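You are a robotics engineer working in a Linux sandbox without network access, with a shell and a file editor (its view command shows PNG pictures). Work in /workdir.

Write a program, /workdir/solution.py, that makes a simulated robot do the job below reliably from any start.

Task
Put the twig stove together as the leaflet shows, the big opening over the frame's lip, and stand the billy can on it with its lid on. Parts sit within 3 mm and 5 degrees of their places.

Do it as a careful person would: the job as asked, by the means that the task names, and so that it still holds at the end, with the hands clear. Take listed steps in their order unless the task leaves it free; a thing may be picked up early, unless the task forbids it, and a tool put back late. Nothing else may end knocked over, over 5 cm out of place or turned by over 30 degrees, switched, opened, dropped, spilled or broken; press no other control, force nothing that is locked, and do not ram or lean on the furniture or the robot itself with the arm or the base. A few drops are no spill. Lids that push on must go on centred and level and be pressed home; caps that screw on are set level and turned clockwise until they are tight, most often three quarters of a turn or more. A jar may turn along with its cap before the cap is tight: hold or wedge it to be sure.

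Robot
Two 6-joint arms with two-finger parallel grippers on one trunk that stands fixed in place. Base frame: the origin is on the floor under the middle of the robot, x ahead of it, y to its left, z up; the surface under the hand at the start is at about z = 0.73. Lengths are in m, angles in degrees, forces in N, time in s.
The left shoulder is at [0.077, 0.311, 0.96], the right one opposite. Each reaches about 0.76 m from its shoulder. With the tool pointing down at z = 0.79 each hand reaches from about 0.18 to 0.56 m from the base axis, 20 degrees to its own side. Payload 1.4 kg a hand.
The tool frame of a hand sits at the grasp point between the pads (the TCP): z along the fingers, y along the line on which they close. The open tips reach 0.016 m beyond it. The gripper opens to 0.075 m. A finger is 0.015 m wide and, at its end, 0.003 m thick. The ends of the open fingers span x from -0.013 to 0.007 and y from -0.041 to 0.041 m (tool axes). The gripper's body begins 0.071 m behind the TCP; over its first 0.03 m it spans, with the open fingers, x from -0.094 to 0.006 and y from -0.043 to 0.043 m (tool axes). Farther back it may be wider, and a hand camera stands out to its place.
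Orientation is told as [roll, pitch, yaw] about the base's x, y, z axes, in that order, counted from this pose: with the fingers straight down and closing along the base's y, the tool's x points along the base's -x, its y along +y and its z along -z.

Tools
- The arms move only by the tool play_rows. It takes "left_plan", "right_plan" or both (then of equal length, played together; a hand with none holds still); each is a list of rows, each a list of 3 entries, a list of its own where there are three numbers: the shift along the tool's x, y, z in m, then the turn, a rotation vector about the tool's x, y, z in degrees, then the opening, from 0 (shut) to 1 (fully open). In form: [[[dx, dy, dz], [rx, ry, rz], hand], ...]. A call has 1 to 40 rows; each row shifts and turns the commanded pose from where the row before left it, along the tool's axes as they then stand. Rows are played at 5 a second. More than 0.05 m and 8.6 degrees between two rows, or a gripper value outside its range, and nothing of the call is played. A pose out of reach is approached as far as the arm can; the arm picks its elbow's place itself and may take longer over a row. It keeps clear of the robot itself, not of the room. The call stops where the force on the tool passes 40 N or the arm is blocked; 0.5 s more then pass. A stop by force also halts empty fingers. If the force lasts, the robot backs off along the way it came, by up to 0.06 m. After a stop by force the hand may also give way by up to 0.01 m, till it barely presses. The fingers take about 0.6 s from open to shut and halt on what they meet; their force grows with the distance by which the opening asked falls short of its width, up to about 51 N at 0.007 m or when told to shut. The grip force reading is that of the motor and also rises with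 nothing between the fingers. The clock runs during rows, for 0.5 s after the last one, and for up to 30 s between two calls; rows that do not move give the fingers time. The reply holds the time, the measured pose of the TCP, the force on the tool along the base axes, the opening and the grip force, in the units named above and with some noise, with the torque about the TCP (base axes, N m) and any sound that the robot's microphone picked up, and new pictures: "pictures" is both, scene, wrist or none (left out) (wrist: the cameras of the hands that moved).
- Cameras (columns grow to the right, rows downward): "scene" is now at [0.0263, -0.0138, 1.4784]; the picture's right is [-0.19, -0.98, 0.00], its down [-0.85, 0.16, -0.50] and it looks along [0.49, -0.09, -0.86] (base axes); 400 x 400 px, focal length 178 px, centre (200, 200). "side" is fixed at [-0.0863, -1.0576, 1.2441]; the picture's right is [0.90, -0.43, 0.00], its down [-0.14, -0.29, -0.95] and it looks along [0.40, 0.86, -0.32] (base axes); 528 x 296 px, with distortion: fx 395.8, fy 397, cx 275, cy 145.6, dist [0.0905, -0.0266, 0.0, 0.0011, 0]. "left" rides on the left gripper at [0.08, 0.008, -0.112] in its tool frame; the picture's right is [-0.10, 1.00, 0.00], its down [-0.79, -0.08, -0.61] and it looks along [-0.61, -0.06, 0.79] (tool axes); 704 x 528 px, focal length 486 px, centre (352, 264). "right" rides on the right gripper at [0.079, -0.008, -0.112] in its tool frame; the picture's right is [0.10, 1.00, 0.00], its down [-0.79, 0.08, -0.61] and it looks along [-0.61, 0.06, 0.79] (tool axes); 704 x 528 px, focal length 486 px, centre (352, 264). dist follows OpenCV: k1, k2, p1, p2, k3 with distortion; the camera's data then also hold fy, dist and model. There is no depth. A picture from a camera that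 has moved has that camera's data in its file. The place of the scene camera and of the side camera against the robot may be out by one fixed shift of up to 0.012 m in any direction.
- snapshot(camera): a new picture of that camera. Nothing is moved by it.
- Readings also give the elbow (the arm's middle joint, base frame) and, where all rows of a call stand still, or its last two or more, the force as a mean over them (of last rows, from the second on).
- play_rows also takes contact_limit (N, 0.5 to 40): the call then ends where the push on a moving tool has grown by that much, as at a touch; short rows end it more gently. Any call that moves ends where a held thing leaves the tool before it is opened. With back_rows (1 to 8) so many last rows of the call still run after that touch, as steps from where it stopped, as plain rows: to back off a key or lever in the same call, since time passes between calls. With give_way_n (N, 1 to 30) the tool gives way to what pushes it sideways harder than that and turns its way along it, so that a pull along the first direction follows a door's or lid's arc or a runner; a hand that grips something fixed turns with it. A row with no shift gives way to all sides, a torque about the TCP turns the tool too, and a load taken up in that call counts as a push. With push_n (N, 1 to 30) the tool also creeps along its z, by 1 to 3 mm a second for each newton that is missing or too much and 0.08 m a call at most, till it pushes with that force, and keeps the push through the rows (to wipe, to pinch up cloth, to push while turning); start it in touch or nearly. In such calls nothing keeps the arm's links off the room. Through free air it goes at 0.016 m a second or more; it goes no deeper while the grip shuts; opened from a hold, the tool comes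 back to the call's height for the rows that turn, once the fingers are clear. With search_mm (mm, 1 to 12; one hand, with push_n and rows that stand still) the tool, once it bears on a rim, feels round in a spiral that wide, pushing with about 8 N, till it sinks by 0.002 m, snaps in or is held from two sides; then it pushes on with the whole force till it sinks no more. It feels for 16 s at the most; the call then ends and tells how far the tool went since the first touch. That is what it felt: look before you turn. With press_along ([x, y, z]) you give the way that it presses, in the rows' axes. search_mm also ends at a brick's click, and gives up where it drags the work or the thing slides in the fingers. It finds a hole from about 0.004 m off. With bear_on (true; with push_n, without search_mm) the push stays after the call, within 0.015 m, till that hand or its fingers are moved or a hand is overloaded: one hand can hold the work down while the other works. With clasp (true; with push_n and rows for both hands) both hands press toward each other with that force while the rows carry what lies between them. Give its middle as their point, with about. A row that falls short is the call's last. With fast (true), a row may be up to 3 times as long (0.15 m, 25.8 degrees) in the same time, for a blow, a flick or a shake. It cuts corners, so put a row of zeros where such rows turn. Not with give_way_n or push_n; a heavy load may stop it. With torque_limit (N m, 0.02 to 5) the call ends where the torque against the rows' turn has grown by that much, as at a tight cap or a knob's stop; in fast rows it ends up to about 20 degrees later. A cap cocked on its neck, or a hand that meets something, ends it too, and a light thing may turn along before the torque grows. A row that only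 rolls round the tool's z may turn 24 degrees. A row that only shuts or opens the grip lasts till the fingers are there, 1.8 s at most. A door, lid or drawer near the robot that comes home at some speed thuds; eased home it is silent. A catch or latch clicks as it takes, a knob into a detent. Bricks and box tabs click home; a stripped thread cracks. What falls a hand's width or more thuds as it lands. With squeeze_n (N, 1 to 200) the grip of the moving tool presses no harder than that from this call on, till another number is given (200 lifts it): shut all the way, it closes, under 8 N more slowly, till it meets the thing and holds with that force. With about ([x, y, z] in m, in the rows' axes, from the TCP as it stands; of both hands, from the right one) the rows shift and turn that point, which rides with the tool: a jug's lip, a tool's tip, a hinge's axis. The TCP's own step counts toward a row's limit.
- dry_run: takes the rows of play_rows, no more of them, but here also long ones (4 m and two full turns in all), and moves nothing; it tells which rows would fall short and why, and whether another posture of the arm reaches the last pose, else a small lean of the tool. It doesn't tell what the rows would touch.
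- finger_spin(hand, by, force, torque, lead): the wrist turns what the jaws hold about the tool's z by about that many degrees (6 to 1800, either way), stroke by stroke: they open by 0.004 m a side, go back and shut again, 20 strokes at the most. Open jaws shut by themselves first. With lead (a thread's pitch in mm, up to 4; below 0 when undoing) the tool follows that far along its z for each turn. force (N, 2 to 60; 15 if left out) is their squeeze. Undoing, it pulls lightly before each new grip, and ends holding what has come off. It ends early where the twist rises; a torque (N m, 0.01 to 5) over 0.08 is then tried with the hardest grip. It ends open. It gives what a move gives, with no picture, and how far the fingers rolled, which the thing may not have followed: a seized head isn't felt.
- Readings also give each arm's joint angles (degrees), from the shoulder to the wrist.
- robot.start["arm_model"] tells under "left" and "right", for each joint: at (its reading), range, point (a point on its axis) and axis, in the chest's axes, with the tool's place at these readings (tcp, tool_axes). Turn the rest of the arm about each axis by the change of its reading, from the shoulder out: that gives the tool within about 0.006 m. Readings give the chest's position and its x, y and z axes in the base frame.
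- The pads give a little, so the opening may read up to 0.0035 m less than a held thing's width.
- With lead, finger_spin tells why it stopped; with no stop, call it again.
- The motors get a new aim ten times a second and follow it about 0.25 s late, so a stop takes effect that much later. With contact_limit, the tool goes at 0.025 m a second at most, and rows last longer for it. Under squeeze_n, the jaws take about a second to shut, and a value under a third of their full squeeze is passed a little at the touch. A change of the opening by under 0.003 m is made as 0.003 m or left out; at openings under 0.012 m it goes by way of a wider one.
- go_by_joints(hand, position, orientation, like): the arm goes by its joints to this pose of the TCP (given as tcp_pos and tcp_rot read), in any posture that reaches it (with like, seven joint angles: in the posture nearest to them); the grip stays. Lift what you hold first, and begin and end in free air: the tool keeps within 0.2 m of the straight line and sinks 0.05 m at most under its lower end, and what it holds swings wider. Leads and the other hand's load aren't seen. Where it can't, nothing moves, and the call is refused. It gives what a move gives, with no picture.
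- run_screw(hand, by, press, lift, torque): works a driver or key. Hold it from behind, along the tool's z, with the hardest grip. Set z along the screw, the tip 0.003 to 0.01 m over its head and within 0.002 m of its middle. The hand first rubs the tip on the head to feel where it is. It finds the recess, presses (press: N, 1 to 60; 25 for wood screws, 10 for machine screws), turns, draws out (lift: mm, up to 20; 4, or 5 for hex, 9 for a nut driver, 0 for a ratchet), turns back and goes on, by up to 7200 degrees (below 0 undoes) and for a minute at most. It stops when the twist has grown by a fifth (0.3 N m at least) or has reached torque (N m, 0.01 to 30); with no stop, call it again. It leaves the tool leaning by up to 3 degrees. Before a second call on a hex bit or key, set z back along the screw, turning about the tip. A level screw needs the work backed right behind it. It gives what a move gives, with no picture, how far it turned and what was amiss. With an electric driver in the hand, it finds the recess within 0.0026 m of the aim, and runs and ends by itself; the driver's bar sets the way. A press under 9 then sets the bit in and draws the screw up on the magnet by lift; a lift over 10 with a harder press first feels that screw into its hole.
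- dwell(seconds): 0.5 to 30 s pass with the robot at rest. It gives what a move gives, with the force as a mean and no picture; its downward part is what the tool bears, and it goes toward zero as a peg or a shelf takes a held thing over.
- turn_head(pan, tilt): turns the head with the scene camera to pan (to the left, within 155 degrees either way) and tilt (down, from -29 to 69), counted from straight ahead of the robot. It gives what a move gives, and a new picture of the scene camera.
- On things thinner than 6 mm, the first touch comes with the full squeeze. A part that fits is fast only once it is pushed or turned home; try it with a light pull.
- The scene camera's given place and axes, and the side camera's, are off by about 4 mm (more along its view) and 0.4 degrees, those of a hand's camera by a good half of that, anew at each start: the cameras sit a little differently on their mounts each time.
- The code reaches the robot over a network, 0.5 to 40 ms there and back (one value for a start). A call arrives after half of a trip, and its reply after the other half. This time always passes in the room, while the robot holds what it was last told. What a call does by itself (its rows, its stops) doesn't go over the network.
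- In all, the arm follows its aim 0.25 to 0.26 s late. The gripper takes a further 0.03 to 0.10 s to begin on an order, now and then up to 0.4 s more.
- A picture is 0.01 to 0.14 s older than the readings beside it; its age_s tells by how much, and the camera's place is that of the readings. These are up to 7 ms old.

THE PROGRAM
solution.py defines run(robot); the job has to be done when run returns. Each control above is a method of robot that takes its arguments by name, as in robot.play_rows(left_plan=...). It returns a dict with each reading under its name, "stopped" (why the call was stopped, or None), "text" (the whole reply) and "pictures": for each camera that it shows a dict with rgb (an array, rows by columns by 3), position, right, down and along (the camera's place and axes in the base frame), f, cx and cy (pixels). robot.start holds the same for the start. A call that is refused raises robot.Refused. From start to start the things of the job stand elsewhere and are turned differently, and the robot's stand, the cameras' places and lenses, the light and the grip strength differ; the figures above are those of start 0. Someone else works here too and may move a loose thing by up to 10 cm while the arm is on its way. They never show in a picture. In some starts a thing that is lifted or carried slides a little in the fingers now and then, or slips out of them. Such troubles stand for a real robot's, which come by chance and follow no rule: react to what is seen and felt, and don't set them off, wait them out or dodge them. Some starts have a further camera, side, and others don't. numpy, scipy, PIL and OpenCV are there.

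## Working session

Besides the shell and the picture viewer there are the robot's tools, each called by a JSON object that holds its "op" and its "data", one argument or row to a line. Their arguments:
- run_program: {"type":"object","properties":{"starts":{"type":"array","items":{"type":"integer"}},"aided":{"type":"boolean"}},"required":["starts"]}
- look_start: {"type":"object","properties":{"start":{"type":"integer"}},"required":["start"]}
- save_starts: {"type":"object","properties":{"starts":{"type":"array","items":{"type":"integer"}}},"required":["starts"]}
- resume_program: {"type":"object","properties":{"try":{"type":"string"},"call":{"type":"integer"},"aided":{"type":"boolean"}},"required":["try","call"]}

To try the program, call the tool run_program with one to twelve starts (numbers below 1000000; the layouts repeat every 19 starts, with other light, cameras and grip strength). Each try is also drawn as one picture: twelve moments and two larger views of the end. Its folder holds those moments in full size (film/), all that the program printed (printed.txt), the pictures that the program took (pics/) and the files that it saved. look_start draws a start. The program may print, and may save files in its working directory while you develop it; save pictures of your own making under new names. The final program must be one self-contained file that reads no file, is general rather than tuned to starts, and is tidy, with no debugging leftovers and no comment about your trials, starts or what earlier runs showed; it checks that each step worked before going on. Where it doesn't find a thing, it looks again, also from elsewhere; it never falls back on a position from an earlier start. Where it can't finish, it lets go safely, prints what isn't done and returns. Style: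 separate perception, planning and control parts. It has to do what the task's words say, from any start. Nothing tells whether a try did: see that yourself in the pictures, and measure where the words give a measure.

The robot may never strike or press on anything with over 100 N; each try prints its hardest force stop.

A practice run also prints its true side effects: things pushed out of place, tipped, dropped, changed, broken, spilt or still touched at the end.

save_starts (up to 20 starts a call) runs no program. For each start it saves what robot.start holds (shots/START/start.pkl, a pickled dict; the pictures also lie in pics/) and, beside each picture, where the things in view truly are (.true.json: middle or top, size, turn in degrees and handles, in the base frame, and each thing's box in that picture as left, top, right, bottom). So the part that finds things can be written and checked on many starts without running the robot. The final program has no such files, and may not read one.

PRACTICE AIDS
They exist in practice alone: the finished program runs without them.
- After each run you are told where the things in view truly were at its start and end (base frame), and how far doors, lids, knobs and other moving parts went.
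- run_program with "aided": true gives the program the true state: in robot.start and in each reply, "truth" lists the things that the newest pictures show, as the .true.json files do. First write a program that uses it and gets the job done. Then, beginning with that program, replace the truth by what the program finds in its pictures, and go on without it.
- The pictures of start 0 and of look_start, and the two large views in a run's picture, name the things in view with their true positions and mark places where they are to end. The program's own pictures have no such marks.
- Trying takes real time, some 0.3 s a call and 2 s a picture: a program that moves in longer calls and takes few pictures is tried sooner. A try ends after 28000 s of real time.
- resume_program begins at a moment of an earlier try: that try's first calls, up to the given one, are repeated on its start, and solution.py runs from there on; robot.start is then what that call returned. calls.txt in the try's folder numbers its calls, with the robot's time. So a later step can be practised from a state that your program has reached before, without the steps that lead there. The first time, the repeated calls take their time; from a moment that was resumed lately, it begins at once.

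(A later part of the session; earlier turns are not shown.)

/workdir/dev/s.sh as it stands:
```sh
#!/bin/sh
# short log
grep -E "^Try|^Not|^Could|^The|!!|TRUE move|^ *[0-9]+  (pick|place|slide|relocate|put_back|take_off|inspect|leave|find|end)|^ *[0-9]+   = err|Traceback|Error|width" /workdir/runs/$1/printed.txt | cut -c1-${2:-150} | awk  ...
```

{"op": "run_program", "data": {
  "starts": [0,1,2,15],
  "aided": true
}}

```text
start 0: the program ran to its end; ended at 711 s after 400 calls; force stops 0; side effects: none; picture: runs/019_start0/film.png
truly, at the start (base frame, m): stove frame middle [0.543, -0.038, 0.78], turned -68.0 degrees; fire grate middle [0.346, -0.157, 0.749], turned -138.0 degrees; feed plate middle [0.433, 0.131, 0.786], turned -72.0 degrees; vent plate middle [0.48, 0.147, 0.786], turned -72.0 degrees; vent plate middle [0.528, 0.162, 0.786], turned -72.0 degrees; vent plate middle [0.575, 0.178, 0.786], turned -72.0 degrees; pot bar middle [0.3, 0.054, 0.747], turned -101.0 degrees; pot bar middle [0.341, 0.046, 0.747], turned -101.0 degrees; billy can middle [0.528, -0.247, 0.764], turned -173.0 degrees; billy lid middle [0.383, -0.311, 0.745], turned -171.0 degrees; flower head middle [0.307, 0.475, 0.738], turned -86.0 degrees; flower head middle [0.307, 0.41, 0.738], turned -95.0 degrees; flower head middle [0.37, 0.475, 0.738], turned 93.0 degrees; flower head middle [0.37, 0.41, 0.738], turned -86.0 degrees; flower head middle [0.433, 0.475, 0.738], turned -95.0 degrees; bar rest middle [0.32, 0.05, 0.738], turned -101.0 degrees
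truly, at the end (base frame, m): stove frame middle [0.473, -0.008, 0.78], turned -79.0 degrees; fire grate middle [0.491, -0.004, 0.761], turned -79.0 degrees; feed plate middle [0.44, -0.014, 0.792], turned -79.0 degrees; vent plate middle [0.501, -0.055, 0.792], turned 11.0 degrees; vent plate middle [0.542, 0.006, 0.792], turned -79.0 degrees; vent plate middle [0.481, 0.047, 0.792], turned 11.0 degrees; pot bar middle [0.515, 0.001, 0.843], turned -79.0 degrees; pot bar middle [0.467, -0.008, 0.843], turned -79.0 degrees; billy can middle [0.495, -0.023, 0.892], turned -80.0 degrees; billy lid middle [0.491, -0.002, 0.934], turned -130.0 degrees; flower head middle [0.307, 0.41, 0.738], turned -95.0 degrees; flower head middle [0.307, 0.475, 0.738], turned -86.0 degrees; flower head middle [0.37, 0.41, 0.738], turned -86.0 degrees; flower head middle [0.37, 0.475, 0.738], turned 93.0 degrees; flower head middle [0.433, 0.41, 0.738], turned 93.0 degrees; flower head middle [0.433, 0.475, 0.738], turned -95.0 degrees
8n51 d0.2,0.0
 942    = err [-1.3  1.7 14.3] [-0.1  0.1  0. ] TRUE [-0.6  1.5 14. ] yaw 10 tilt 0 [0, 2]
 950    settle 6 moves -> 2.7
 951   sink from [-2.5 -0.   7.4] to 3: -0.0,-0.4,2.6/0.3
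 951   seat right lid  at[ 0.  0. 61.]
 955    sink from [-0.  -0.4  2.6] to 0: 1.3,-0.1,0.7/2.0 1.1,-0.5,0.5/3.8
 957    #115 l frame*:0.82n860 d0.2,0.0 | can:0.85n135 d1.0,0.9 | lid:0.69n160 d1.2,0.3
 961    #116 r frame*:0.61/0.62n151 d0.3,0.0 | can:0.64n103 d1.3,0.5 | lid:0.71n123 d0.1,0.2 | holder:0.99n53 d1.4,0.1
 961    = err [0.2 1.  1.1] [ 0.2 -0.8  0. ] TRUE [0.2 0.9 1. ] yaw 10 tilt 0 [1, 1]
 964   bed True [0.1 0.4 0.3]
 967   #117 l frame*:0.85n994 d0.2,0.0 | can:0.84n117 d0.4,0.3 | lid:0.83n171 d0.5,0.1
 969   #118 r frame*:0.72n135 d0.2,0.0 | lid:0.77n125 d0.7,0.2 | holder:1.00n54 d1.1,0.1
 969   = err [0.2 0.8 0.2] [ 0.4 -0.6  0. ] TRUE [0.2 0.9 0. ] yaw 10 tilt 0 [1, 1]
 969  inspect
 981   #119 l frame*:0.87n1259 d0.9,0.1 | frame:0.88n469 d0.4,0.1 | can:0.97n118 d0.4,0.4 | lid:0.89n103 d0.2,0.3 | bar:0.92n101 d0.4,1.2 | bar:0.78n59 d0.3,1.0 | holder:1.00n67 d0.2,0.1
 985   #120 r frame*:0.66n1451 d0.8,0.1 | frame:0.73n352 d0.4,0.0 | can:0.75n141 d0.4,0.6 | lid:0.73n118 d0.7,0.2 | bar:0.76n55 d0.0,0.0 | bar:0.64n54 d0.0,0.0 | holder:0.98n109 d0.6,0.1 | rest:0.91n82 d0.3,0.1
 989   #121 l frame*:0.86n1254 d0.0,0.0 | frame:0.88n469 d0.1,0.0 | can:0.95n112 d0.1,0.2 | lid:0.85n103 d0.2,0.0 | bar:0.84n101 d0.0,0.1 | bar:0.78n59 d0.2,0.2 | holder:1.00n67 d0.1,0.0
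 993   #122 r frame*:0.69n1440 d0.0,0.0 | frame:0.76n364 d0.0,0.0 | can:0.68n149 d0.2,0.2 | lid:0.68n118 d0.2,0.1 | bar:0.77n55 d0.0,0.0 | bar:0.82n55 d0.0,0.0 | holder:0.94n109 d0.1,0.0 | rest:0.93n82 d0.1,0.0
 993   = err [ 0.6 -0.9  0.4] [-0.1 -0.1  0. ] TRUE [-0.5  0.4  0.2] yaw 0 tilt 0 
 993   = err [ 0.3 -0.   0.1] [ 0.2  0.  -0. ] TRUE [ 0.6 -0.4  0. ] yaw 0 tilt 0 
 993   = err [-0.1 -0.2 -0.4] [-0.  -0.1 -0.2] TRUE [-0.3 -0.5  0. ] yaw 0 tilt 0 
 993   = err [ 0.6 -0.1  0.1] [-0.2 -0.   0.1] TRUE [0.5 0.5 0. ] yaw 0 tilt 0 
 993   = err [-0.5 -0.2  0. ] [-0.1 -0.4 -0.1] TRUE [-0.4  0.5  0. ] yaw 0 tilt 0 
 993   = err [ 0.5 -0.2 -0.1] [-0.3 -0.1  0. ] TRUE [-1.1  0.1  0. ] yaw 0 tilt 1 
 993   = err [ 0.3 -0.1  0.2] [ 1.9 -0.2  0.1] TRUE [-0.8  0.9  0. ] yaw 0 tilt 1 
 993   = err [-0.8  0.7 -0. ] [-0.  -0.8 -0.7] TRUE [-1.6  1.1  0. ] yaw -1 tilt 0 [1, 1]
 993   = err [-0.2  0.9 -0.1] [ 0.6 -0.4  0. ] TRUE [-0.9 -0.3  0. ] yaw -50 tilt 0 [1, 1]
 993  leave
The stove is built.
1000  end

start 1: the program ran to its end; ended at 983 s after 527 calls; force stops 0; side effects: none; picture: runs/019_start1/film.png
truly, at the start (base frame, m): stove frame middle [0.602, -0.042, 0.78], turned -71.0 degrees; fire grate middle [0.372, -0.22, 0.749], turned -97.0 degrees; feed plate middle [0.381, 0.174, 0.786], turned -106.0 degrees; vent plate middle [0.429, 0.161, 0.786], turned -106.0 degrees; vent plate middle [0.477, 0.147, 0.786], turned -106.0 degrees; vent plate middle [0.525, 0.134, 0.786], turned -106.0 degrees; pot bar middle [0.365, -0.094, 0.747], turned -58.0 degrees; pot bar middle [0.4, -0.072, 0.747], turned -58.0 degrees; billy can middle [0.541, -0.258, 0.764], turned 110.0 degrees; billy lid middle [0.365, -0.361, 0.745], turned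 -128.0 degrees; flower head middle [0.357, 0.425, 0.738], turned -86.0 degrees; bar rest middle [0.383, -0.083, 0.738], turned -58.0 degrees; flower head middle [0.357, 0.36, 0.738], turned -95.0 degrees; flower head middle [0.42, 0.425, 0.738], turned 93.0 degrees; flower head middle [0.42, 0.36, 0.738], turned -86.0 degrees; cell tray middle [0.405, 0.565, 0.739], turned -92.0 degrees
truly, at the end (base frame, m): stove frame middle [0.536, -0.041, 0.78], turned -52.0 degrees; fire grate middle [0.551, -0.03, 0.761], turned -52.0 degrees; feed plate middle [0.51, -0.062, 0.792], turned -52.0 degrees; vent plate middle [0.519, 0.011, 0.792], turned -142.0 degrees; vent plate middle [0.582, -0.071, 0.792], turned -142.0 degrees; vent plate middle [0.592, 0.002, 0.792], turned -52.0 degrees; pot bar middle [0.57, -0.015, 0.843], turned -52.0 degrees; pot bar middle [0.532, -0.046, 0.843], turned -52.0 degrees; billy can middle [0.563, -0.046, 0.892], turned -52.0 degrees; billy lid middle [0.551, -0.029, 0.934], turned -63.0 degrees; flower head middle [0.357, 0.425, 0.738], turned -86.0 degrees; flower head middle [0.357, 0.36, 0.738], turned -95.0 degrees; flower head middle [0.42, 0.425, 0.738], turned 93.0 degrees; cell tray middle [0.405, 0.565, 0.739], turned -92.0 degrees; flower head middle [0.483, 0.36, 0.738], turned 93.0 degrees; drier end middle [0.592, 0.398, 0.828], turned 90.0 degrees
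   = err [ 0.3  0.7 15.3] [ 0.2  0.1 -0. ] TRUE [-0.3  0.3 15. ] yaw 49 tilt 0 [0, 0]
1242    settle 3 moves -> 0.5
1244   sink from [-0.3  0.4 10.9] to 3: 0.5,-0.6,4.7/-1.2 -0.5,0.4,0.8/-2.1
1244   seat right lid  at[ 0.  0. 61.]
1245    sink from [-0.5  0.4  0.8] to 0: 1.3,0.0,-0.8/0.5
1248    #141 l frame*:0.78n887 d0.1,0.0 | can:0.81n99 d0.4,0.5 | lid:0.68n153 d0.7,0.1 | rest:0.94n121 d0.3,0.1
1252    #142 r frame*:0.79n142 d0.1,0.0 | can:0.78n117 d0.5,0.2 | lid:0.77n115 d0.1,0.1
1252    = err [ 0.8 -0.1 -0.1] [-0.2 -0.2 -0. ] TRUE [ 1.  -0.3  0. ] yaw 49 tilt 0 [0, 0]
1255   bed True [ 0.3 -0.  -0. ]
1257   #143 l frame*:0.74n1050 d0.2,0.0 | can:0.84n100 d0.2,0.1 | lid:0.74n166 d0.8,0.5 | rest:0.93n121 d0.1,0.0
1259   #144 r frame*:0.72n189 d0.2,0.0 | can:0.73n64 d0.4,0.1 | lid:0.78n128 d0.3,0.1
1259   = err [ 1.  -0.1 -0.3] [ 0.3  0.1 -0. ] TRUE [ 1.  -0.3  0. ] yaw 49 tilt 0 [0, 0]
1260  inspect
1281   #145 l frame*:0.80n1424 d1.2,0.1 | frame:0.85n476 d0.5,0.0 | can:0.66n118 d0.7,0.2 | lid:0.66n153 d0.8,0.2 | bar:0.91n62 d0.1,0.2 | bar:0.92n57 d0.7,1.5 | holder:0.99n102 d0.1,0.0
1285   #146 r frame*:0.73n1580 d0.9,0.1 | frame:0.84n484 d0.5,0.1 | can:0.76n128 d0.3,0.3 | lid:0.78n103 d0.4,0.2 | bar:0.90n79 d0.4,0.6 | bar:0.86n53 d0.3,0.5 | holder:0.94n99 d0.7,0.1 | rest:0.83n128 d0.4,0.1
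1289   #147 l frame*:0.80n1439 d0.0,0.0 | frame:0.83n475 d0.1,0.0 | can:0.72n127 d0.1,0.1 | lid:0.63n150 d0.1,0.1 | bar:0.74n63 d0.1,0.1 | bar:0.85n55 d0.1,0.1 | holder:0.98n102 d0.0,0.0
1293   #148 r frame*:0.74n1576 d0.0,0.0 | frame:0.84n480 d0.1,0.0 | can:0.80n129 d0.1,0.1 | lid:0.75n103 d0.1,0.1 | bar:0.82n78 d0.0,0.1 | bar:0.86n53 d0.1,0.1 | holder:0.92n99 d0.2,0.0 | rest:0.83n128 d0.2,0.0
1293   = err [ 0.2 -0.7  0.5] [-0.1  0.   0.1] TRUE [0.6 0.6 0.2] yaw 0 tilt 0 
1293   = err [ 0.2 -0.  -0.1] [0.1 0.2 0.1] TRUE [-0.6 -0.6  0. ] yaw 0 tilt 0 
1293   = err [ 0.  -0.1 -0.2] [ 0.1 -0.1 -0.2] TRUE [-0.6  0.6  0. ] yaw 0 tilt 0 
1293   = err [-0.3 -0.1  0.3] [ 0.2 -0.1  0.1] TRUE [-0.2  0.   0. ] yaw 0 tilt 0 
1293   = err [ 0.2 -0.2  0. ] [-0.2 -0.1 -0. ] TRUE [0.5 0.6 0. ] yaw 0 tilt 0 
1293   = err [-1.1  0.1 -0.3] [ 0.3  0.2 -0. ] TRUE [ 1.5 -0.2  0. ] yaw 0 tilt 0 
1293   = err [-0.9 -1.1 -0.2] [-0.   0.2 -0.2] TRUE [0.4 0.8 0. ] yaw 0 tilt 0 
1293   = err [ 0.5 -0.1 -0.1] [-0.2 -0.4  0.4] TRUE [0.1 0.2 0. ] yaw 0 tilt 0 [0, 0]
1293   = err [ 0.7 -0.8  0. ] [ 0.3 -0.3  0. ] TRUE [-0.3  1.   0. ] yaw -11 tilt 0 [0, 0]
1293  leave
The stove is built.
1302  end

start 2: the program ran to its end; ended at 1076 s after 570 calls; force stops 0; side effects: none; picture: runs/019_start2/film.png
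truly, at the start (base frame, m): stove frame middle [0.602, 0.02, 0.78], turned -77.0 degrees; fire grate middle [0.387, -0.097, 0.749], turned -93.0 degrees; feed plate middle [0.483, 0.241, 0.786], turned -76.0 degrees; vent plate middle [0.531, 0.253, 0.786], turned -76.0 degrees; vent plate middle [0.58, 0.265, 0.786], turned -76.0 degrees; vent plate middle [0.628, 0.277, 0.786], turned -76.0 degrees; pot bar middle [0.362, 0.162, 0.747], turned -89.0 degrees; pot bar middle [0.404, 0.163, 0.747], turned -89.0 degrees; billy can middle [0.522, -0.181, 0.764], turned 103.0 degrees; billy lid middle [0.368, -0.251, 0.745], turned -112.0 degrees; bar rest middle [0.383, 0.162, 0.738], turned -89.0 degrees; flower head middle [0.357, 0.46, 0.738], turned -95.0 degrees; plate holder middle [0.558, 0.26, 0.741], turned -76.0 degrees; flower head middle [0.42, 0.46, 0.738], turned -86.0 degrees; flower head middle [0.483, 0.46, 0.738], turned 93.0 degrees; drier end middle [0.592, 0.442, 0.828], turned -90.0 degrees
truly, at the end (base frame, m): stove frame middle [0.487, 0.053, 0.78], turned -78.0 degrees; fire grate middle [0.503, 0.057, 0.761], turned -78.0 degrees; feed plate middle [0.453, 0.046, 0.792], turned -78.0 degrees; vent plate middle [0.555, 0.069, 0.792], turned -78.0 degrees; vent plate middle [0.515, 0.006, 0.792], turned 12.0 degrees; vent plate middle [0.493, 0.108, 0.792], turned 12.0 degrees; pot bar middle [0.526, 0.063, 0.843], turned -77.0 degrees; pot bar middle [0.48, 0.051, 0.843], turned -78.0 degrees; billy can middle [0.509, 0.037, 0.892], turned -78.0 degrees; billy lid middle [0.505, 0.056, 0.934], turned -129.0 degrees; flower head middle [0.357, 0.46, 0.738], turned -95.0 degrees; flower head middle [0.357, 0.525, 0.738], turned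 -86.0 degrees; flower head middle [0.42, 0.46, 0.738], turned -86.0 degrees; flower head middle [0.42, 0.525, 0.738], turned 93.0 degrees; flower head middle [0.483, 0.46, 0.738], turned 93.0 degrees; flower head middle [0.483, 0.525, 0.738], turned -95.0 degrees
0.3,0.3 | holder:0.99n91 d0.4,0.0 | rest:0.92n90 d0.1,0.0
1344    = err [-0.3  1.2 14.4] [ 0.4  0.2 -0. ] TRUE [-1.   0.7 15. ] yaw 69 tilt 1 [0, 0]
1346    settle 1 moves -> 0.6
1348   sink from [-0.5 -0.4 10.7] to 3: 0.1,-0.6,5.6/-0.1 0.3,-0.4,0.2/-1.6
1348   seat left lid  at[ 0.  0. 61.]
1351    sink from [ 0.3 -0.4  0.2] to 0: 1.7,-0.3,0.2/1.5 1.9,-1.2,-0.2/2.6
1353    #168 l frame*:0.91n73 d0.4,0.1 | can:0.93n72 d0.5,0.1 | lid:0.82n126 d0.1,0.3
1356    #169 r frame*:0.83n999 d0.1,0.0 | can:0.90n149 d0.5,0.1 | lid:0.89n161 d0.4,0.2 | holder:0.99n90 d0.4,0.0 | rest:0.89n90 d0.2,0.0
1356    = err [ 1.2 -1.3 -0.1] [-0.2 -0.5 -0. ] TRUE [ 0.6 -0.9  0. ] yaw 69 tilt 0 [0, 0]
1361   bed True [ 0.5 -0.5 -0. ]
1362   #170 l frame*:0.73n140 d0.4,0.1 | lid:0.77n122 d0.7,0.6
1365   #171 r frame*:0.82n1170 d0.1,0.0 | can:0.90n149 d0.2,0.0 | lid:0.94n171 d0.3,0.3 | holder:0.99n90 d0.2,0.0 | rest:0.92n90 d0.1,0.0
1365   = err [ 1.  -1.  -0.3] [-0.4  0.   0. ] TRUE [ 0.6 -0.9  0. ] yaw 69 tilt 0 [0, 0]
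1365  inspect
1378   #172 l frame*:0.82n1390 d2.9,0.3 | frame:0.83n421 d1.6,0.1 | can:0.80n110 d0.6,0.5 | lid:0.80n121 d0.3,0.5 | bar:0.90n86 d0.2,0.8 | bar:0.86n55 d0.3,0.2
1382   #173 r frame*:0.80n1084 d1.4,0.1 | frame:0.92n296 d0.7,0.1 | can:0.80n157 d0.3,0.4 | lid:0.85n117 d0.4,0.3 | bar:0.92n81 d0.0,0.0 | bar:0.83n75 d0.2,0.3 | rest:0.93n139 d0.3,0.0
1385   #174 l frame*:0.81n1386 d0.0,0.0 | frame:0.83n442 d0.0,0.0 | can:0.77n111 d0.1,0.2 | lid:0.82n125 d0.1,0.1 | bar:0.87n86 d0.1,0.0 | bar:0.80n55 d0.1,0.1
1389   #175 r frame*:0.82n1108 d0.0,0.0 | frame:0.92n306 d0.0,0.0 | can:0.85n184 d0.1,0.1 | lid:0.83n106 d0.1,0.1 | bar:0.94n81 d0.0,0.0 | bar:0.87n75 d0.1,0.1 | rest:0.94n139 d0.1,0.0
1389   = err [0.1 0.5 0.5] [-0.1 -0.1 -0.4] TRUE [-0.6 -1.5  0.2] yaw 0 tilt 0 
1389   = err [-0.2 -0.2  0. ] [ 0.1  0.  -0.1] TRUE [1.5 0.2 0. ] yaw 0 tilt 0 
1389   = err [ 0.4 -0.1 -0. ] [ 0.1 -0.2 -0.1] TRUE [ 0.7 -0.6  0. ] yaw 0 tilt 0 
1389   = err [ 0.2 -0.1 -0.1] [-0.  -0.  -0.1] TRUE [-0.4  0.2  0. ] yaw 0 tilt 0 
1389   = err [-0.3 -0.4 -0.1] [-0.1 -0.3 -0.1] TRUE [-0.2 -0.7  0. ] yaw 0 tilt 0 
1389   = err [-1.1  0.9 -0.3] [ 0.6 -0.3 -0.2] TRUE [ 0.5 -1.3  0. ] yaw 0 tilt 0 
1389   = err [1.  0.9 0.1] [-0.5 -0.2  0.1] TRUE [-1.7 -1.8  0. ] yaw 1 tilt 0 
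1389   = err [0.9 0.4 0.2] [ 0.2 -0.2 -0.6] TRUE [-0.3  0.2  0. ] yaw 0 tilt 0 [0, 0]
1389   = err [ 0.5 -0.9 -0.2] [ 0.2  0.2 -0. ] TRUE [1.1 0.  0. ] yaw -51 tilt 0 [0, 0]
1389  leave
The stove is built.
1395  end

start 15: the program ran to its end; ended at 430 s after 180 calls; force stops 0; side effects: none; picture: runs/019_start15/film.png
truly, at the start (base frame, m): stove frame middle [0.64, -0.028, 0.78], turned -71.0 degrees; fire grate middle [0.543, -0.188, 0.749], turned -83.0 degrees; feed plate middle [0.409, 0.166, 0.786], turned -73.0 degrees; vent plate middle [0.456, 0.181, 0.786], turned -73.0 degrees; vent plate middle [0.504, 0.195, 0.786], turned -73.0 degrees; vent plate middle [0.552, 0.21, 0.786], turned -73.0 degrees; pot bar middle [0.456, 0.008, 0.747], turned -98.0 degrees; pot bar middle [0.497, 0.003, 0.747], turned -98.0 degrees; billy can middle [0.662, -0.198, 0.764], turned -89.0 degrees; billy lid middle [0.397, -0.282, 0.745], turned 20.0 degrees; flower head middle [0.407, 0.475, 0.738], turned -86.0 degrees; flower head middle [0.407, 0.41, 0.738], turned -95.0 degrees; bar rest middle [0.476, 0.005, 0.738], turned -98.0 degrees; flower head middle [0.47, 0.475, 0.738], turned 93.0 degrees; flower head middle [0.47, 0.41, 0.738], turned -86.0 degrees; cell tray middle [0.455, 0.615, 0.739], turned -92.0 degrees
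truly, at the end (base frame, m): stove frame middle [0.586, -0.053, 0.78], turned -61.0 degrees; fire grate middle [0.602, -0.044, 0.761], turned -61.0 degrees; feed plate middle [0.409, 0.166, 0.786], turned -73.0 degrees; vent plate middle [0.456, 0.181, 0.786], turned -73.0 degrees; vent plate middle [0.504, 0.195, 0.786], turned -73.0 degrees; vent plate middle [0.552, 0.21, 0.786], turned -73.0 degrees; pot bar middle [0.456, 0.008, 0.747], turned -98.0 degrees; pot bar middle [0.497, 0.003, 0.747], turned -98.0 degrees; billy can middle [0.662, -0.198, 0.764], turned -89.0 degrees; billy lid middle [0.397, -0.282, 0.745], turned 20.0 degrees; flower head middle [0.47, 0.41, 0.738], turned -86.0 degrees; flower head middle [0.47, 0.475, 0.738], turned 93.0 degrees; flower head middle [0.533, 0.475, 0.738], turned -95.0 degrees; cell tray middle [0.455, 0.615, 0.739], turned -92.0 degrees; plate holder middle [0.482, 0.189, 0.741], turned -73.0 degrees; drier end middle [0.642, 0.392, 0.828], turned -90.0 degrees
 
 418    settle 4 moves -> 0.6
 422    sink from [0.2 0.6 3.2] to 0: 0.1,-1.6,0.5/1.7 -0.1,-0.6,1.2/4.2 0.0,-2.1,0.6/6.1 -0.0,-1.0,-0.4/7.1
 424    #46 l frame:0.83n638 d0.1,0.1 | grate:0.83n593 d1.0,0.1 | rest*:0.94n333 d0.1,0.0
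 426    #47 r frame:0.85n549 d0.6,0.0 | grate:0.93n692 d0.1,0.1
 426    = err [ 1.6 -0.1  0.5] [-0.2  0.   0.1] TRUE [ 2.3 -0.5  0.2] yaw 0 tilt 0 
 429    settle 2 moves -> 0.5
 432    sink from [0.1 0.3 5.3] to 0: 0.5,0.4,1.3/2.6 0.2,-2.9,3.2/7.1 -0.3,-2.3,-0.1/8.3
 434    #48 l frame:0.82n639 d0.1,0.0 | grate:0.84n592 d0.7,0.1 | rest*:0.93n332 d0.1,0.0
 436    #49 r frame:0.83n550 d0.4,0.1 | grate:0.94n689 d0.1,0.2
 436    = err [ 1.  -1.3  0.4] [-0.4  0.   0.1] TRUE [ 0.5 -1.7  0.2] yaw 0 tilt 0 
 443    settle 6 moves -> 1.2
 444    sink from [-0.3  1.2  4.6] to 0: 0.3,-0.9,-0.0/1.3
 446    #50 l frame:0.84n637 d0.1,0.0 | grate:0.82n593 d0.6,0.1 | can:0.93n37 d0.6,0.1 | rest*:0.93n332 d0.1,0.0
 448    #51 r frame:0.82n553 d0.6,0.1 | grate:0.93n688 d0.1,0.1
 448    = err [0.2 0.1 0.7] [-0.1  0.2  0. ] TRUE [ 0.1 -0.4  0.2] yaw 0 tilt 0 
 450   bed True [0.1 0.  0.1]
 452   #52 l frame*:0.85n1474 d0.1,0.0 | frame:0.81n760 d0.0,0.0 | grate:0.90n711 d0.5,0.3 | can:0.90n127 d0.3,0.1 | rest*:0.92n331 d0.1,0.0
 454   #53 r frame*:0.89n946 d0.2,0.0 | frame:0.88n456 d0.5,0.1 | grate:0.89n488 d0.4,0.1
 454   = err [ 0.3 -0.5  0.4] [-0.3  0.1 -0. ] TRUE [ 0.1 -0.4  0.2] yaw 0 tilt 0 
Trying again: no arm can take the vent plate to its place.
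Trying again: no arm can take the vent plate to its place.
Trying again: no arm can take the vent plate to its place.
Trying again: no arm can take the vent plate to its place.
Trying again: no arm can take the vent plate to its place.
Trying again: no arm can take the vent plate to its place.
Trying again: no arm can take the vent plate to its place.
Trying again: no arm can take the vent plate to its place.
Trying again: no arm can take the vent plate to its place.
Trying again: no arm can take the vent plate to its place.
Trying again: no arm can take the vent plate to its place.
Trying again: no arm can take the vent plate to its place.
Trying again: no arm can take the vent plate to its place.
Trying again: no arm can take the vent plate to its place.
Trying again: no arm can take the vent plate to its place.
Trying again: no arm can take the vent plate to its place.
1276  leave
Not done; not in place: vent plate, vent plate, vent plate, feed plate, pot bar, pot bar, billy can, lid.
1297  end
```

View /workdir/runs/019_start0/film.png

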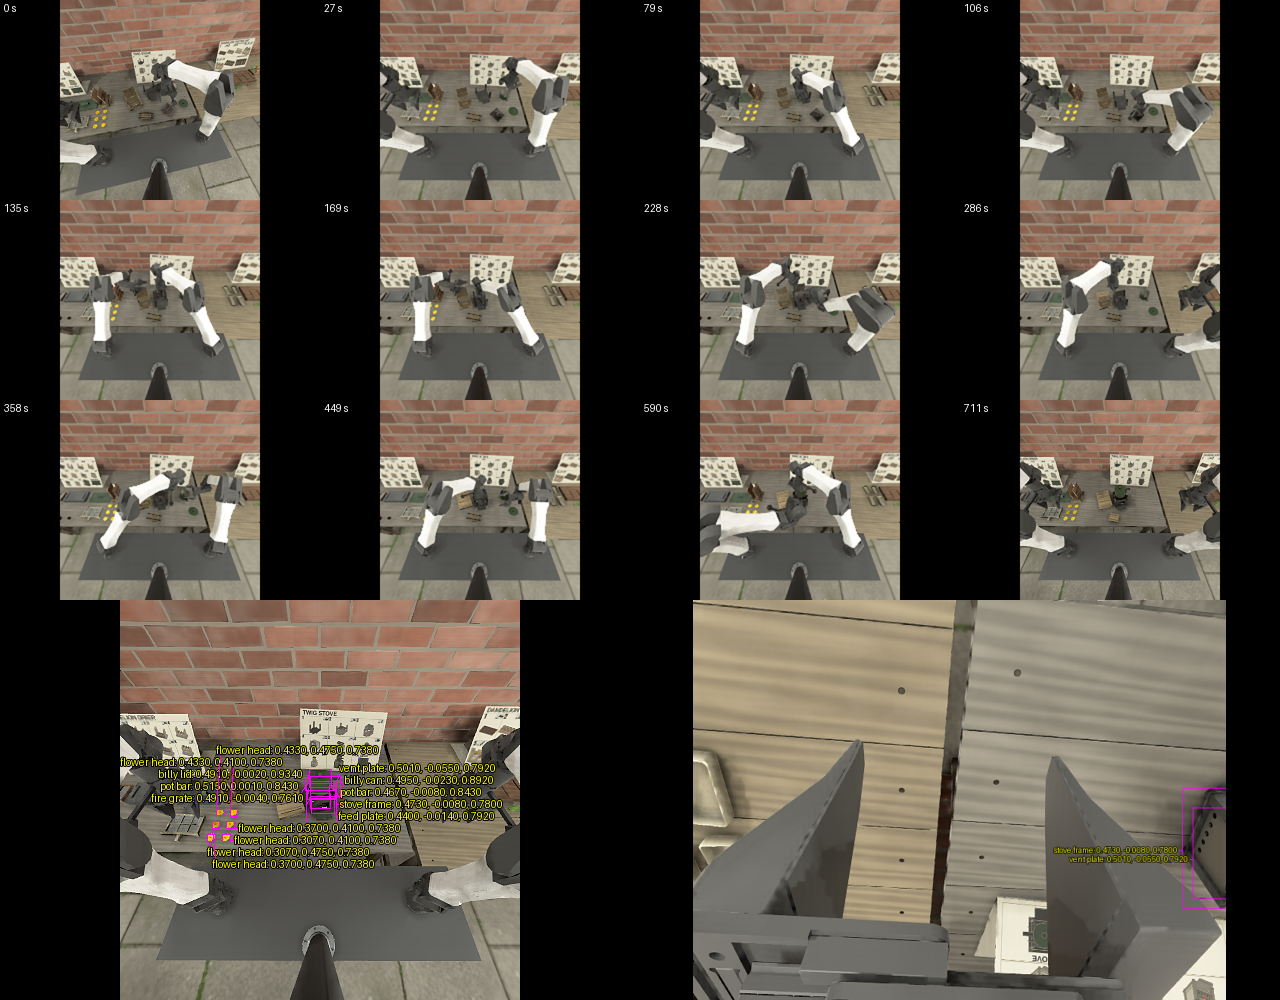

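```bash
cd /workdir; for s in 0 1 2 15; do echo == $s; sh dev/s.sh 019_start$s 130 | uniq; done
```

```text
== 0
   3  find frame
  15  find lid
  19  find billy can
  30  find plate holder
  40  find bar rest
  47  find grate
  81  slide frame by right/frame m15 d[-72.  36.] r-10
  98    width 14.1
 103   TRUE move of stove frame [-62.  25.   0.] -79.0
 105   TRUE move of stove frame [-7.  5.  0.] -79.0
 110  relocate frame 
 114  pick right grate tilt20
 124    width 6.7
 127  place right grate  at[ 0.  0. 12.]
 193   = err [ 0.6 -0.8  0.5] [-0.  -0.2  0. ] TRUE [ 0.5 -0.4  0.2] yaw 0 tilt 0 
 193  pick left vent plate tilt43
 206    width 2.2
 212  place left vent plate  at[ 0. 52. 12.]
 302   = err [ 0.3 -0.   0. ] [ 0.1 -0.  -0. ] TRUE [-0.6  0.4  0. ] yaw 0 tilt 0 
 303  pick left vent plate tilt20
 315    width 2.2
 321  place left vent plate  at[-52.   0.  12.]
 410   = err [-0.2 -0.2 -0.3] [-0.  -0.1 -0.2] TRUE [-0.8 -0.3  0. ] yaw 0 tilt 0 
 410  pick left vent plate tilt43
 422    width 2.2
 428  place left vent plate  at[52. -0. 12.]
 544   = err [ 0.5 -0.1  0.1] [-0.3 -0.1  0.1] TRUE [0.5 0.5 0. ] yaw 0 tilt 0 
 544  pick left feed plate tilt20
 557    width 1.9
 562  place left feed plate  at[  0. -52.  12.]
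 631   = err [-0.4 -0.2  0.1] [-0.1 -0.4 -0.1] TRUE [-0.4  0.5  0. ] yaw 0 tilt 0 
 631  pick left pot bar tilt36
 643    width 1.5
 647  place left pot bar  at[  0.  24. 104.]
 703   = err [ 0.1 -0.6  0.1] [-1.5 -0.1  0.1] TRUE [1. 0. 0.] yaw 0 tilt 0 
 703  pick left pot bar tilt20
 718    width 1.5
 722  place left pot bar  at[  0. -24. 104.]
 789   = err [ 0.2 -0.4  0.1] [-0.9  0.   0. ] TRUE [ 1.1 -0.1  0. ] yaw 0 tilt 0 
 789  pick right billy can tilt28
 801    width 4.4
 805  place right billy can  at[  0.   0. 128.]
 866   = err [-1.1  0.7  0.3] [0.  0.4 0.1] TRUE [-1.8  0.1  0. ] yaw -1 tilt 0 [0, 2]
 866  inspect
 893   = err [-1.   0.2  0.3] [ 0.   0.  -0.1] TRUE [-1.8  0.1  0. ] yaw -1 tilt 0 [0, 2]
 894  pick right lid tilt28
 905    width 18.5
 908  place right lid  at[ 0.  0. 61.]
 969   = err [0.2 0.8 0.2] [ 0.4 -0.6  0. ] TRUE [0.2 0.9 0. ] yaw 10 tilt 0 [1, 1]
 969  inspect
 993   = err [-0.2  0.9 -0.1] [ 0.6 -0.4  0. ] TRUE [-0.9 -0.3  0. ] yaw -50 tilt 0 [1, 1]
 993  leave
The stove is built.
1000  end
== 1
   3  find frame
  15  find lid
  18  find billy can
  34  find plate holder
  42  find bar rest
  48  find grate
  83  slide frame by right/frame m14 d[-60.  12.] r20
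 101    width 14.1
 105   TRUE move of stove frame [-59.   1.   0.] -52.0
 106   TRUE move of stove frame [-6.  0.  0.] -52.0
 111  relocate frame 
 116  pick right grate tilt28
 126    width 6.5
 129  place right grate  at[ 0.  0. 12.]
 185   = err [ 0.3 -0.6  0.5] [ 0.1 -0.   0.1] TRUE [0.  0.2 0.2] yaw 0 tilt 0 
 186  pick left vent plate tilt43
 197    width 2.3
 201  place left vent plate  at[ 0. 52. 12.]
 277   = err [ 0.2 -0.  -0. ] [0.1 0.2 0.2] TRUE [0.6 0.6 0. ] yaw 0 tilt 0 
 278  pick right vent plate tilt28
 294    width 2.3
 299  place right vent plate  at[-52.   0.  12.]
 388   = err [ 0.  -0.1 -0.2] [ 0.1 -0.  -0.2] TRUE [ 0.2 -0.1  0. ] yaw 0 tilt 0 
 388  pick right vent plate tilt36
 403    width 2.3
 411  place right vent plate  at[52. -0. 12.]
 603   = err [-0.3 -0.1  0.2] [ 0.2 -0.1  0. ] TRUE [ 0.2 -0.   0. ] yaw 0 tilt 0 
 603  pick left feed plate tilt36
 618    width 1.9
 622  place left feed plate  at[  0. -52.  12.]
 701   = err [ 0.3 -0.1  0. ] [-0.2 -0.2 -0. ] TRUE [0.5 0.6 0. ] yaw 0 tilt 0 
 701  pick left pot bar tilt36
 717    width 1.5
 722  place left pot bar  at[  0.  24. 104.]
 831   = err [-0.9 -0.5  0.3] [-0.4  0.1 -0.2] TRUE [-0.4 -0.8  0. ] yaw 0 tilt 0 
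 831  pick left pot bar tilt36
 847    width 1.1
 851  place left pot bar  at[  0. -24. 104.]
 918   = err [-1.  -0.1 -0.4] [-1.   0.2  0. ] TRUE [-1.5  0.2  0. ] yaw 0 tilt 0 
 919  slide billy can by right/billy can m16 d[0. 0.] r-60
 931    width 4.6
 939  relocate billy can 
 943  pick right billy can tilt43
 964    width 4.9
 968  place right billy can  at[  0.   0. 128.]
1077   = err [ 0.4 -0.4  0.1] [-0.1 -0.4  0.1] TRUE [0.1 0.2 0. ] yaw 0 tilt 0 [0, 0]
1077  inspect
1101   = err [ 0.5 -0.1  0.1] [ 0.  -0.2  0.4] TRUE [0.1 0.2 0. ] yaw 0 tilt 0 [0, 0]
1102  pick right lid tilt36
1117    width 18.6
1119   TEXT t: 813.5 / left_tcp_pos: [0.4956, 0.0507, 0.9422] / left_tcp_rot: [-45.6, 20.1, 21.0] / left_contact_force: [-1.5, -0.
1119   !! stopped in row 6 (right hand): the held thing left the tool; the commanded pose is now the measured one []
Trying again: the right arm was stopped (stopped in row 6 (right hand): the held thing left the tool; the commanded pose is now th
1122  relocate lid 
1132  pick right lid tilt36
1144    width 18.6
1148  place right lid  at[ 0.  0. 61.]
1152    TEXT t: 848.0 / left_tcp_pos: [0.2805, 0.4204, 1.0003] / left_tcp_rot: [1.2, -3.2, -1.5] / left_contact_force: [0.0, 0.3, 
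1152    !! stopped in row 8 (right hand): the held thing left the tool; the commanded pose is now the measured one []
Trying again: the right arm was stopped (stopped in row 8 (right hand): the held thing left the tool; the commanded pose is now th
1155  relocate lid 
1161  inspect
1186   = err [ 0.1 -0.5  0.3] [ 0.2 -0.3  0.4] TRUE [0.1 0.2 0. ] yaw 0 tilt 0 [0, 0]
1186  pick right lid tilt36
1198    width 18.6
1201  place right lid  at[ 0.  0. 61.]
1259   = err [ 1.  -0.1 -0.3] [ 0.3  0.1 -0. ] TRUE [ 1.  -0.3  0. ] yaw 49 tilt 0 [0, 0]
1260  inspect
1293   = err [ 0.7 -0.8  0. ] [ 0.3 -0.3  0. ] TRUE [-0.3  1.   0. ] yaw -11 tilt 0 [0, 0]
1293  leave
The stove is built.
1302  end
== 2
   4  find frame
  16  find lid
  19  find billy can
  29  find plate holder
  35  find bar rest
  41  find grate
  55  slide plate holder by left/feed plate m13 d[-23.8 -26.3] r10
  70    width 1.8
  74   TRUE move of plate holder [-13. -13.   0.] -66.0
  76   TRUE move of plate holder [-6. -3.  0.] -65.0
  78   TRUE move of plate holder [-5. -4.  0.] -65.0
  81  relocate plate holder 
  99  slide frame by left/frame m14 d[-120.   24.] r0
 109     TRUE move of stove frame [16. 50.  0.] -78.0
Trying again: the frame is not where it was.
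 110  relocate frame 
 133  slide frame by left/frame m14 d[-132.  -24.] r0
 148    width 13.8
 154   TRUE move of stove frame [-120.  -16.    1.] -77.0
 156   TRUE move of stove frame [-11.  -1.  -1.] -77.0
 161  relocate frame 
 166  pick left grate tilt20
 179    width 6.7
 183  place left grate  at[ 0.  0. 12.]
 271   = err [0.2 0.5 0.5] [-0.1 -0.1 -0.4] TRUE [0.6 1.5 0.2] yaw 0 tilt 0 
 272  pick left vent plate tilt36
 287    width 2.3
 293  place left vent plate  at[ 0. 52. 12.]
 371   = err [-0.2 -0.2  0.1] [ 0.1  0.  -0.1] TRUE [-0.3 -0.1  0. ] yaw 0 tilt 0 
 371  pick left vent plate tilt36
 383    width 2.3
 389  place left vent plate  at[-52.   0.  12.]
 472   = err [ 0.4 -0.2 -0. ] [ 0.1 -0.2 -0.1] TRUE [-0.7  0.6  0. ] yaw 0 tilt 0 
 472  pick left vent plate tilt36
 485    width 2.3
 492  place left vent plate  at[52. -0. 12.]
 565   = err [ 0.2 -0.2 -0.1] [ 0.  -0.1 -0.1] TRUE [ 0.6 -0.   0. ] yaw 0 tilt 0 
 565  pick left feed plate tilt20
 578    width 2.1
 583  place left feed plate  at[  0. -52.  12.]
 643   = err [-0.2 -0.4 -0.1] [-0.1 -0.3 -0.1] TRUE [-0.2 -0.7  0. ] yaw 0 tilt 0 
 643  pick left pot bar tilt28
 655    width 1.4
 660  place left pot bar  at[  0.  24. 104.]
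 709   = err [1.3 0.4 0. ] [ 1.2 -0.1  0.3] TRUE [1.5 0.8 0. ] yaw 1 tilt 0 
 709  pick left pot bar tilt20
 724    width 1.4
 728  place left pot bar  at[  0. -24. 104.]
 793   = err [ 0.3 -0.  -0.1] [-0.5  0.2 -0.2] TRUE [ 1.2 -0.1  0. ] yaw 1 tilt 0 
 794  slide billy can by right/billy can m16 d[0. 0.] r30
 811    width 5.3
 815  relocate billy can 
 820  pick right billy can tilt50
 832    width 5.3
 836  place right billy can  at[  0.   0. 128.]
 963   = err [-0.1  0.2 -0.5] [-0.1  0.1  0.2] TRUE [-0.8 -0.2  0. ] yaw -10 tilt 0 [0, 13]
 963  inspect
 991   = err [-0.3 -0.2 -0.1] [ 0.  -0.3  0.2] TRUE [-0.8 -0.2  0. ] yaw -10 tilt 0 [0, 13]
 991  take_off billy can
Trying again: the fingers did not get round the billy can.
1008  relocate billy can 
1017  take_off billy can
1033     width 3.9
1038  put_back left
1058  pick left pot bar tilt20
1069    width 1.6
1074  place left pot bar  at[  0. -24. 104.]
1173   = err [-0.8  0.4 -0.2] [-0.5 -0.1 -0.2] TRUE [-0.5  1.3  0. ] yaw 0 tilt 0 
1174  pick left billy can tilt20
1189    width 3.7
1193  place left billy can  at[  0.   0. 128.]
1243   = err [-0.4  0.7 -0. ] [ 0.2  0.  -0.1] TRUE [-0.3  0.2  0. ] yaw 0 tilt 0 [0, 0]
1243  inspect
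1268   = err [0.1 0.8 0.2] [ 0.3  0.1 -0.1] TRUE [-0.3  0.2  0. ] yaw 0 tilt 0 [0, 0]
1268  pick left lid tilt43
1291    width 18.4
1294  place left lid  at[ 0.  0. 61.]
1365   = err [ 1.  -1.  -0.3] [-0.4  0.   0. ] TRUE [ 0.6 -0.9  0. ] yaw 69 tilt 0 [0, 0]
1365  inspect
1389   = err [ 0.5 -0.9 -0.2] [ 0.2  0.2 -0. ] TRUE [1.1 0.  0. ] yaw -51 tilt 0 [0, 0]
1389  leave
The stove is built.
1395  end
== 15
   3  find frame
  17  find lid
  20  find billy can
  30  find plate holder
  41  find bar rest
  48  find grate
  96  slide frame by right/frame m13 d[-48. -24.] r10
 116    width 13.8
 119   TRUE move of stove frame [-43. -19.   0.] -62.0
 121   TRUE move of stove frame [-5. -4.  0.] -61.0
 124  relocate frame 
 145  pick right grate tilt36
 158    width 6.7
 161  place right grate  at[ 0.  0. 12.]
 280   = err [ 1.5 -0.9  0.6] [-0.2  0.   0.1] TRUE [1.5 0.  0.2] yaw 0 tilt 0 
Trying again: the grate is not seated.
 310  pick right grate tilt36
 335    width 6.7
 341   TRUE move of stove frame [-6. -3.  0.] -61.0
 342  place right grate  at[ 0.  0. 12.]
 454   = err [ 0.3 -0.5  0.4] [-0.3  0.1 -0. ] TRUE [ 0.1 -0.4  0.2] yaw 0 tilt 0 
Trying again: no arm can take the vent plate to its place.
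1276  leave
Not done; not in place: vent plate, vent plate, vent plate, feed plate, pot bar, pot bar, billy can, lid.
1297  end
```

```bash
cd /workdir; grep -h "TEXT" runs/0*/printed.txt | grep -o "right_tcp_pos: [^/]*\|left_tcp_pos: [^/]*\|t: [0-9.]*\|stopped[^/]*" | head -40; grep -l "left the tool" runs/*/printed.txt; grep -A12 "1117    width 18.6" runs/019_start1/printed.txt | cut -c1-700
```

```text
t: 1346.7
left_tcp_pos: [0.5091, 0.0384, 0.9766] 
t: 
t: 
right_tcp_pos: [0.2681, -0.4133, 0.9919] 
t: 
t: 
t: 2178.0
left_tcp_pos: [0.35, -0.217, 0.8202] 
t: 
t: 
right_tcp_pos: [0.2665, -0.415, 0.9972] 
t: 
t: 
t: 1811.2
left_tcp_pos: [0.2879, 0.421, 0.9954] 
t: 
t: 
right_tcp_pos: [0.4676, -0.3025, 0.8607] 
t: 
t: 
t: 208.6
left_tcp_pos: [0.5218, 0.0701, 0.9208] 
t: 
t: 
right_tcp_pos: [0.5802, -0.1132, 0.8256] 
t: 
t: 
t: 813.5
left_tcp_pos: [0.4956, 0.0507, 0.9422] 
t: 
t: 
right_tcp_pos: [0.3643, -0.3666, 0.7907] 
t: 
t: 
t: 848.0
left_tcp_pos: [0.2805, 0.4204, 1.0003] 
t: 
t: 
right_tcp_pos: [0.4125, -0.3412, 0.8349] 
runs/016_start0/printed.txt
runs/016_start1/printed.txt
runs/019_start1/printed.txt
1117    width 18.6
1119   TEXT t: 813.5 / left_tcp_pos: [0.4956, 0.0507, 0.9422] / left_tcp_rot: [-45.6, 20.1, 21.0] / left_contact_force: [-1.5, -0.3, -0.1] / left_moment: [0.0, 0.03, 0.01] / left_grip_width: 0.0749 / left_grip_force: 0.1 / left_joint angles: [13.1, 46.1, 0.0, 65.8, 51.0, 43.4, 50.0] / left_elbow: [0.2651, 0.2519, 1.143] / right_tcp_pos: [0.3643, -0.3666, 0.7907] / right_tcp_rot: [-1.5, -37.7, 61.3] / right_contact_force: [0.3, 0.0, 0.2] / right_moment: [0.0, -0.02, 0.02] / right_grip_width: 0.0 / right_grip_force: 42.4 / right_joint angles: [-24.6, 21.2, 0.0, 129.1, 24.7, 52.5, -83.8] / right_elbow: [0.165, -0.3479, 1.2059] / right joints
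1119   !! stopped in row 6 (right hand): the held thing left the tool; the commanded pose is now the measured one []
Trying again: the right arm was stopped (stopped in row 6 (right hand): the held thing left the tool; the commanded pose is now the measured one).
1122  relocate lid 
1122   find lid
1131    #125 r search lid:0.79n170 d12.9,0.0
1132    #125 r lid:0.79n170 d12.9,0.0 | lid:0.80n170 d0.3,0.1 | frame*:0.73n272 d1.5,0.2 | rest:0.83n88 d0.5,0.2
1132  pick right lid tilt36
1132   grasp right lid tilt36
1132    hover right tilt36 30.0 586.7
1137    #126 r lid:0.85n109 d0.7,0.1 | frame*:0.81n942 d0.6,0.1 | rest:0.95n63 d0.7,0.1
1139    settle 1 moves -> 1.1
```

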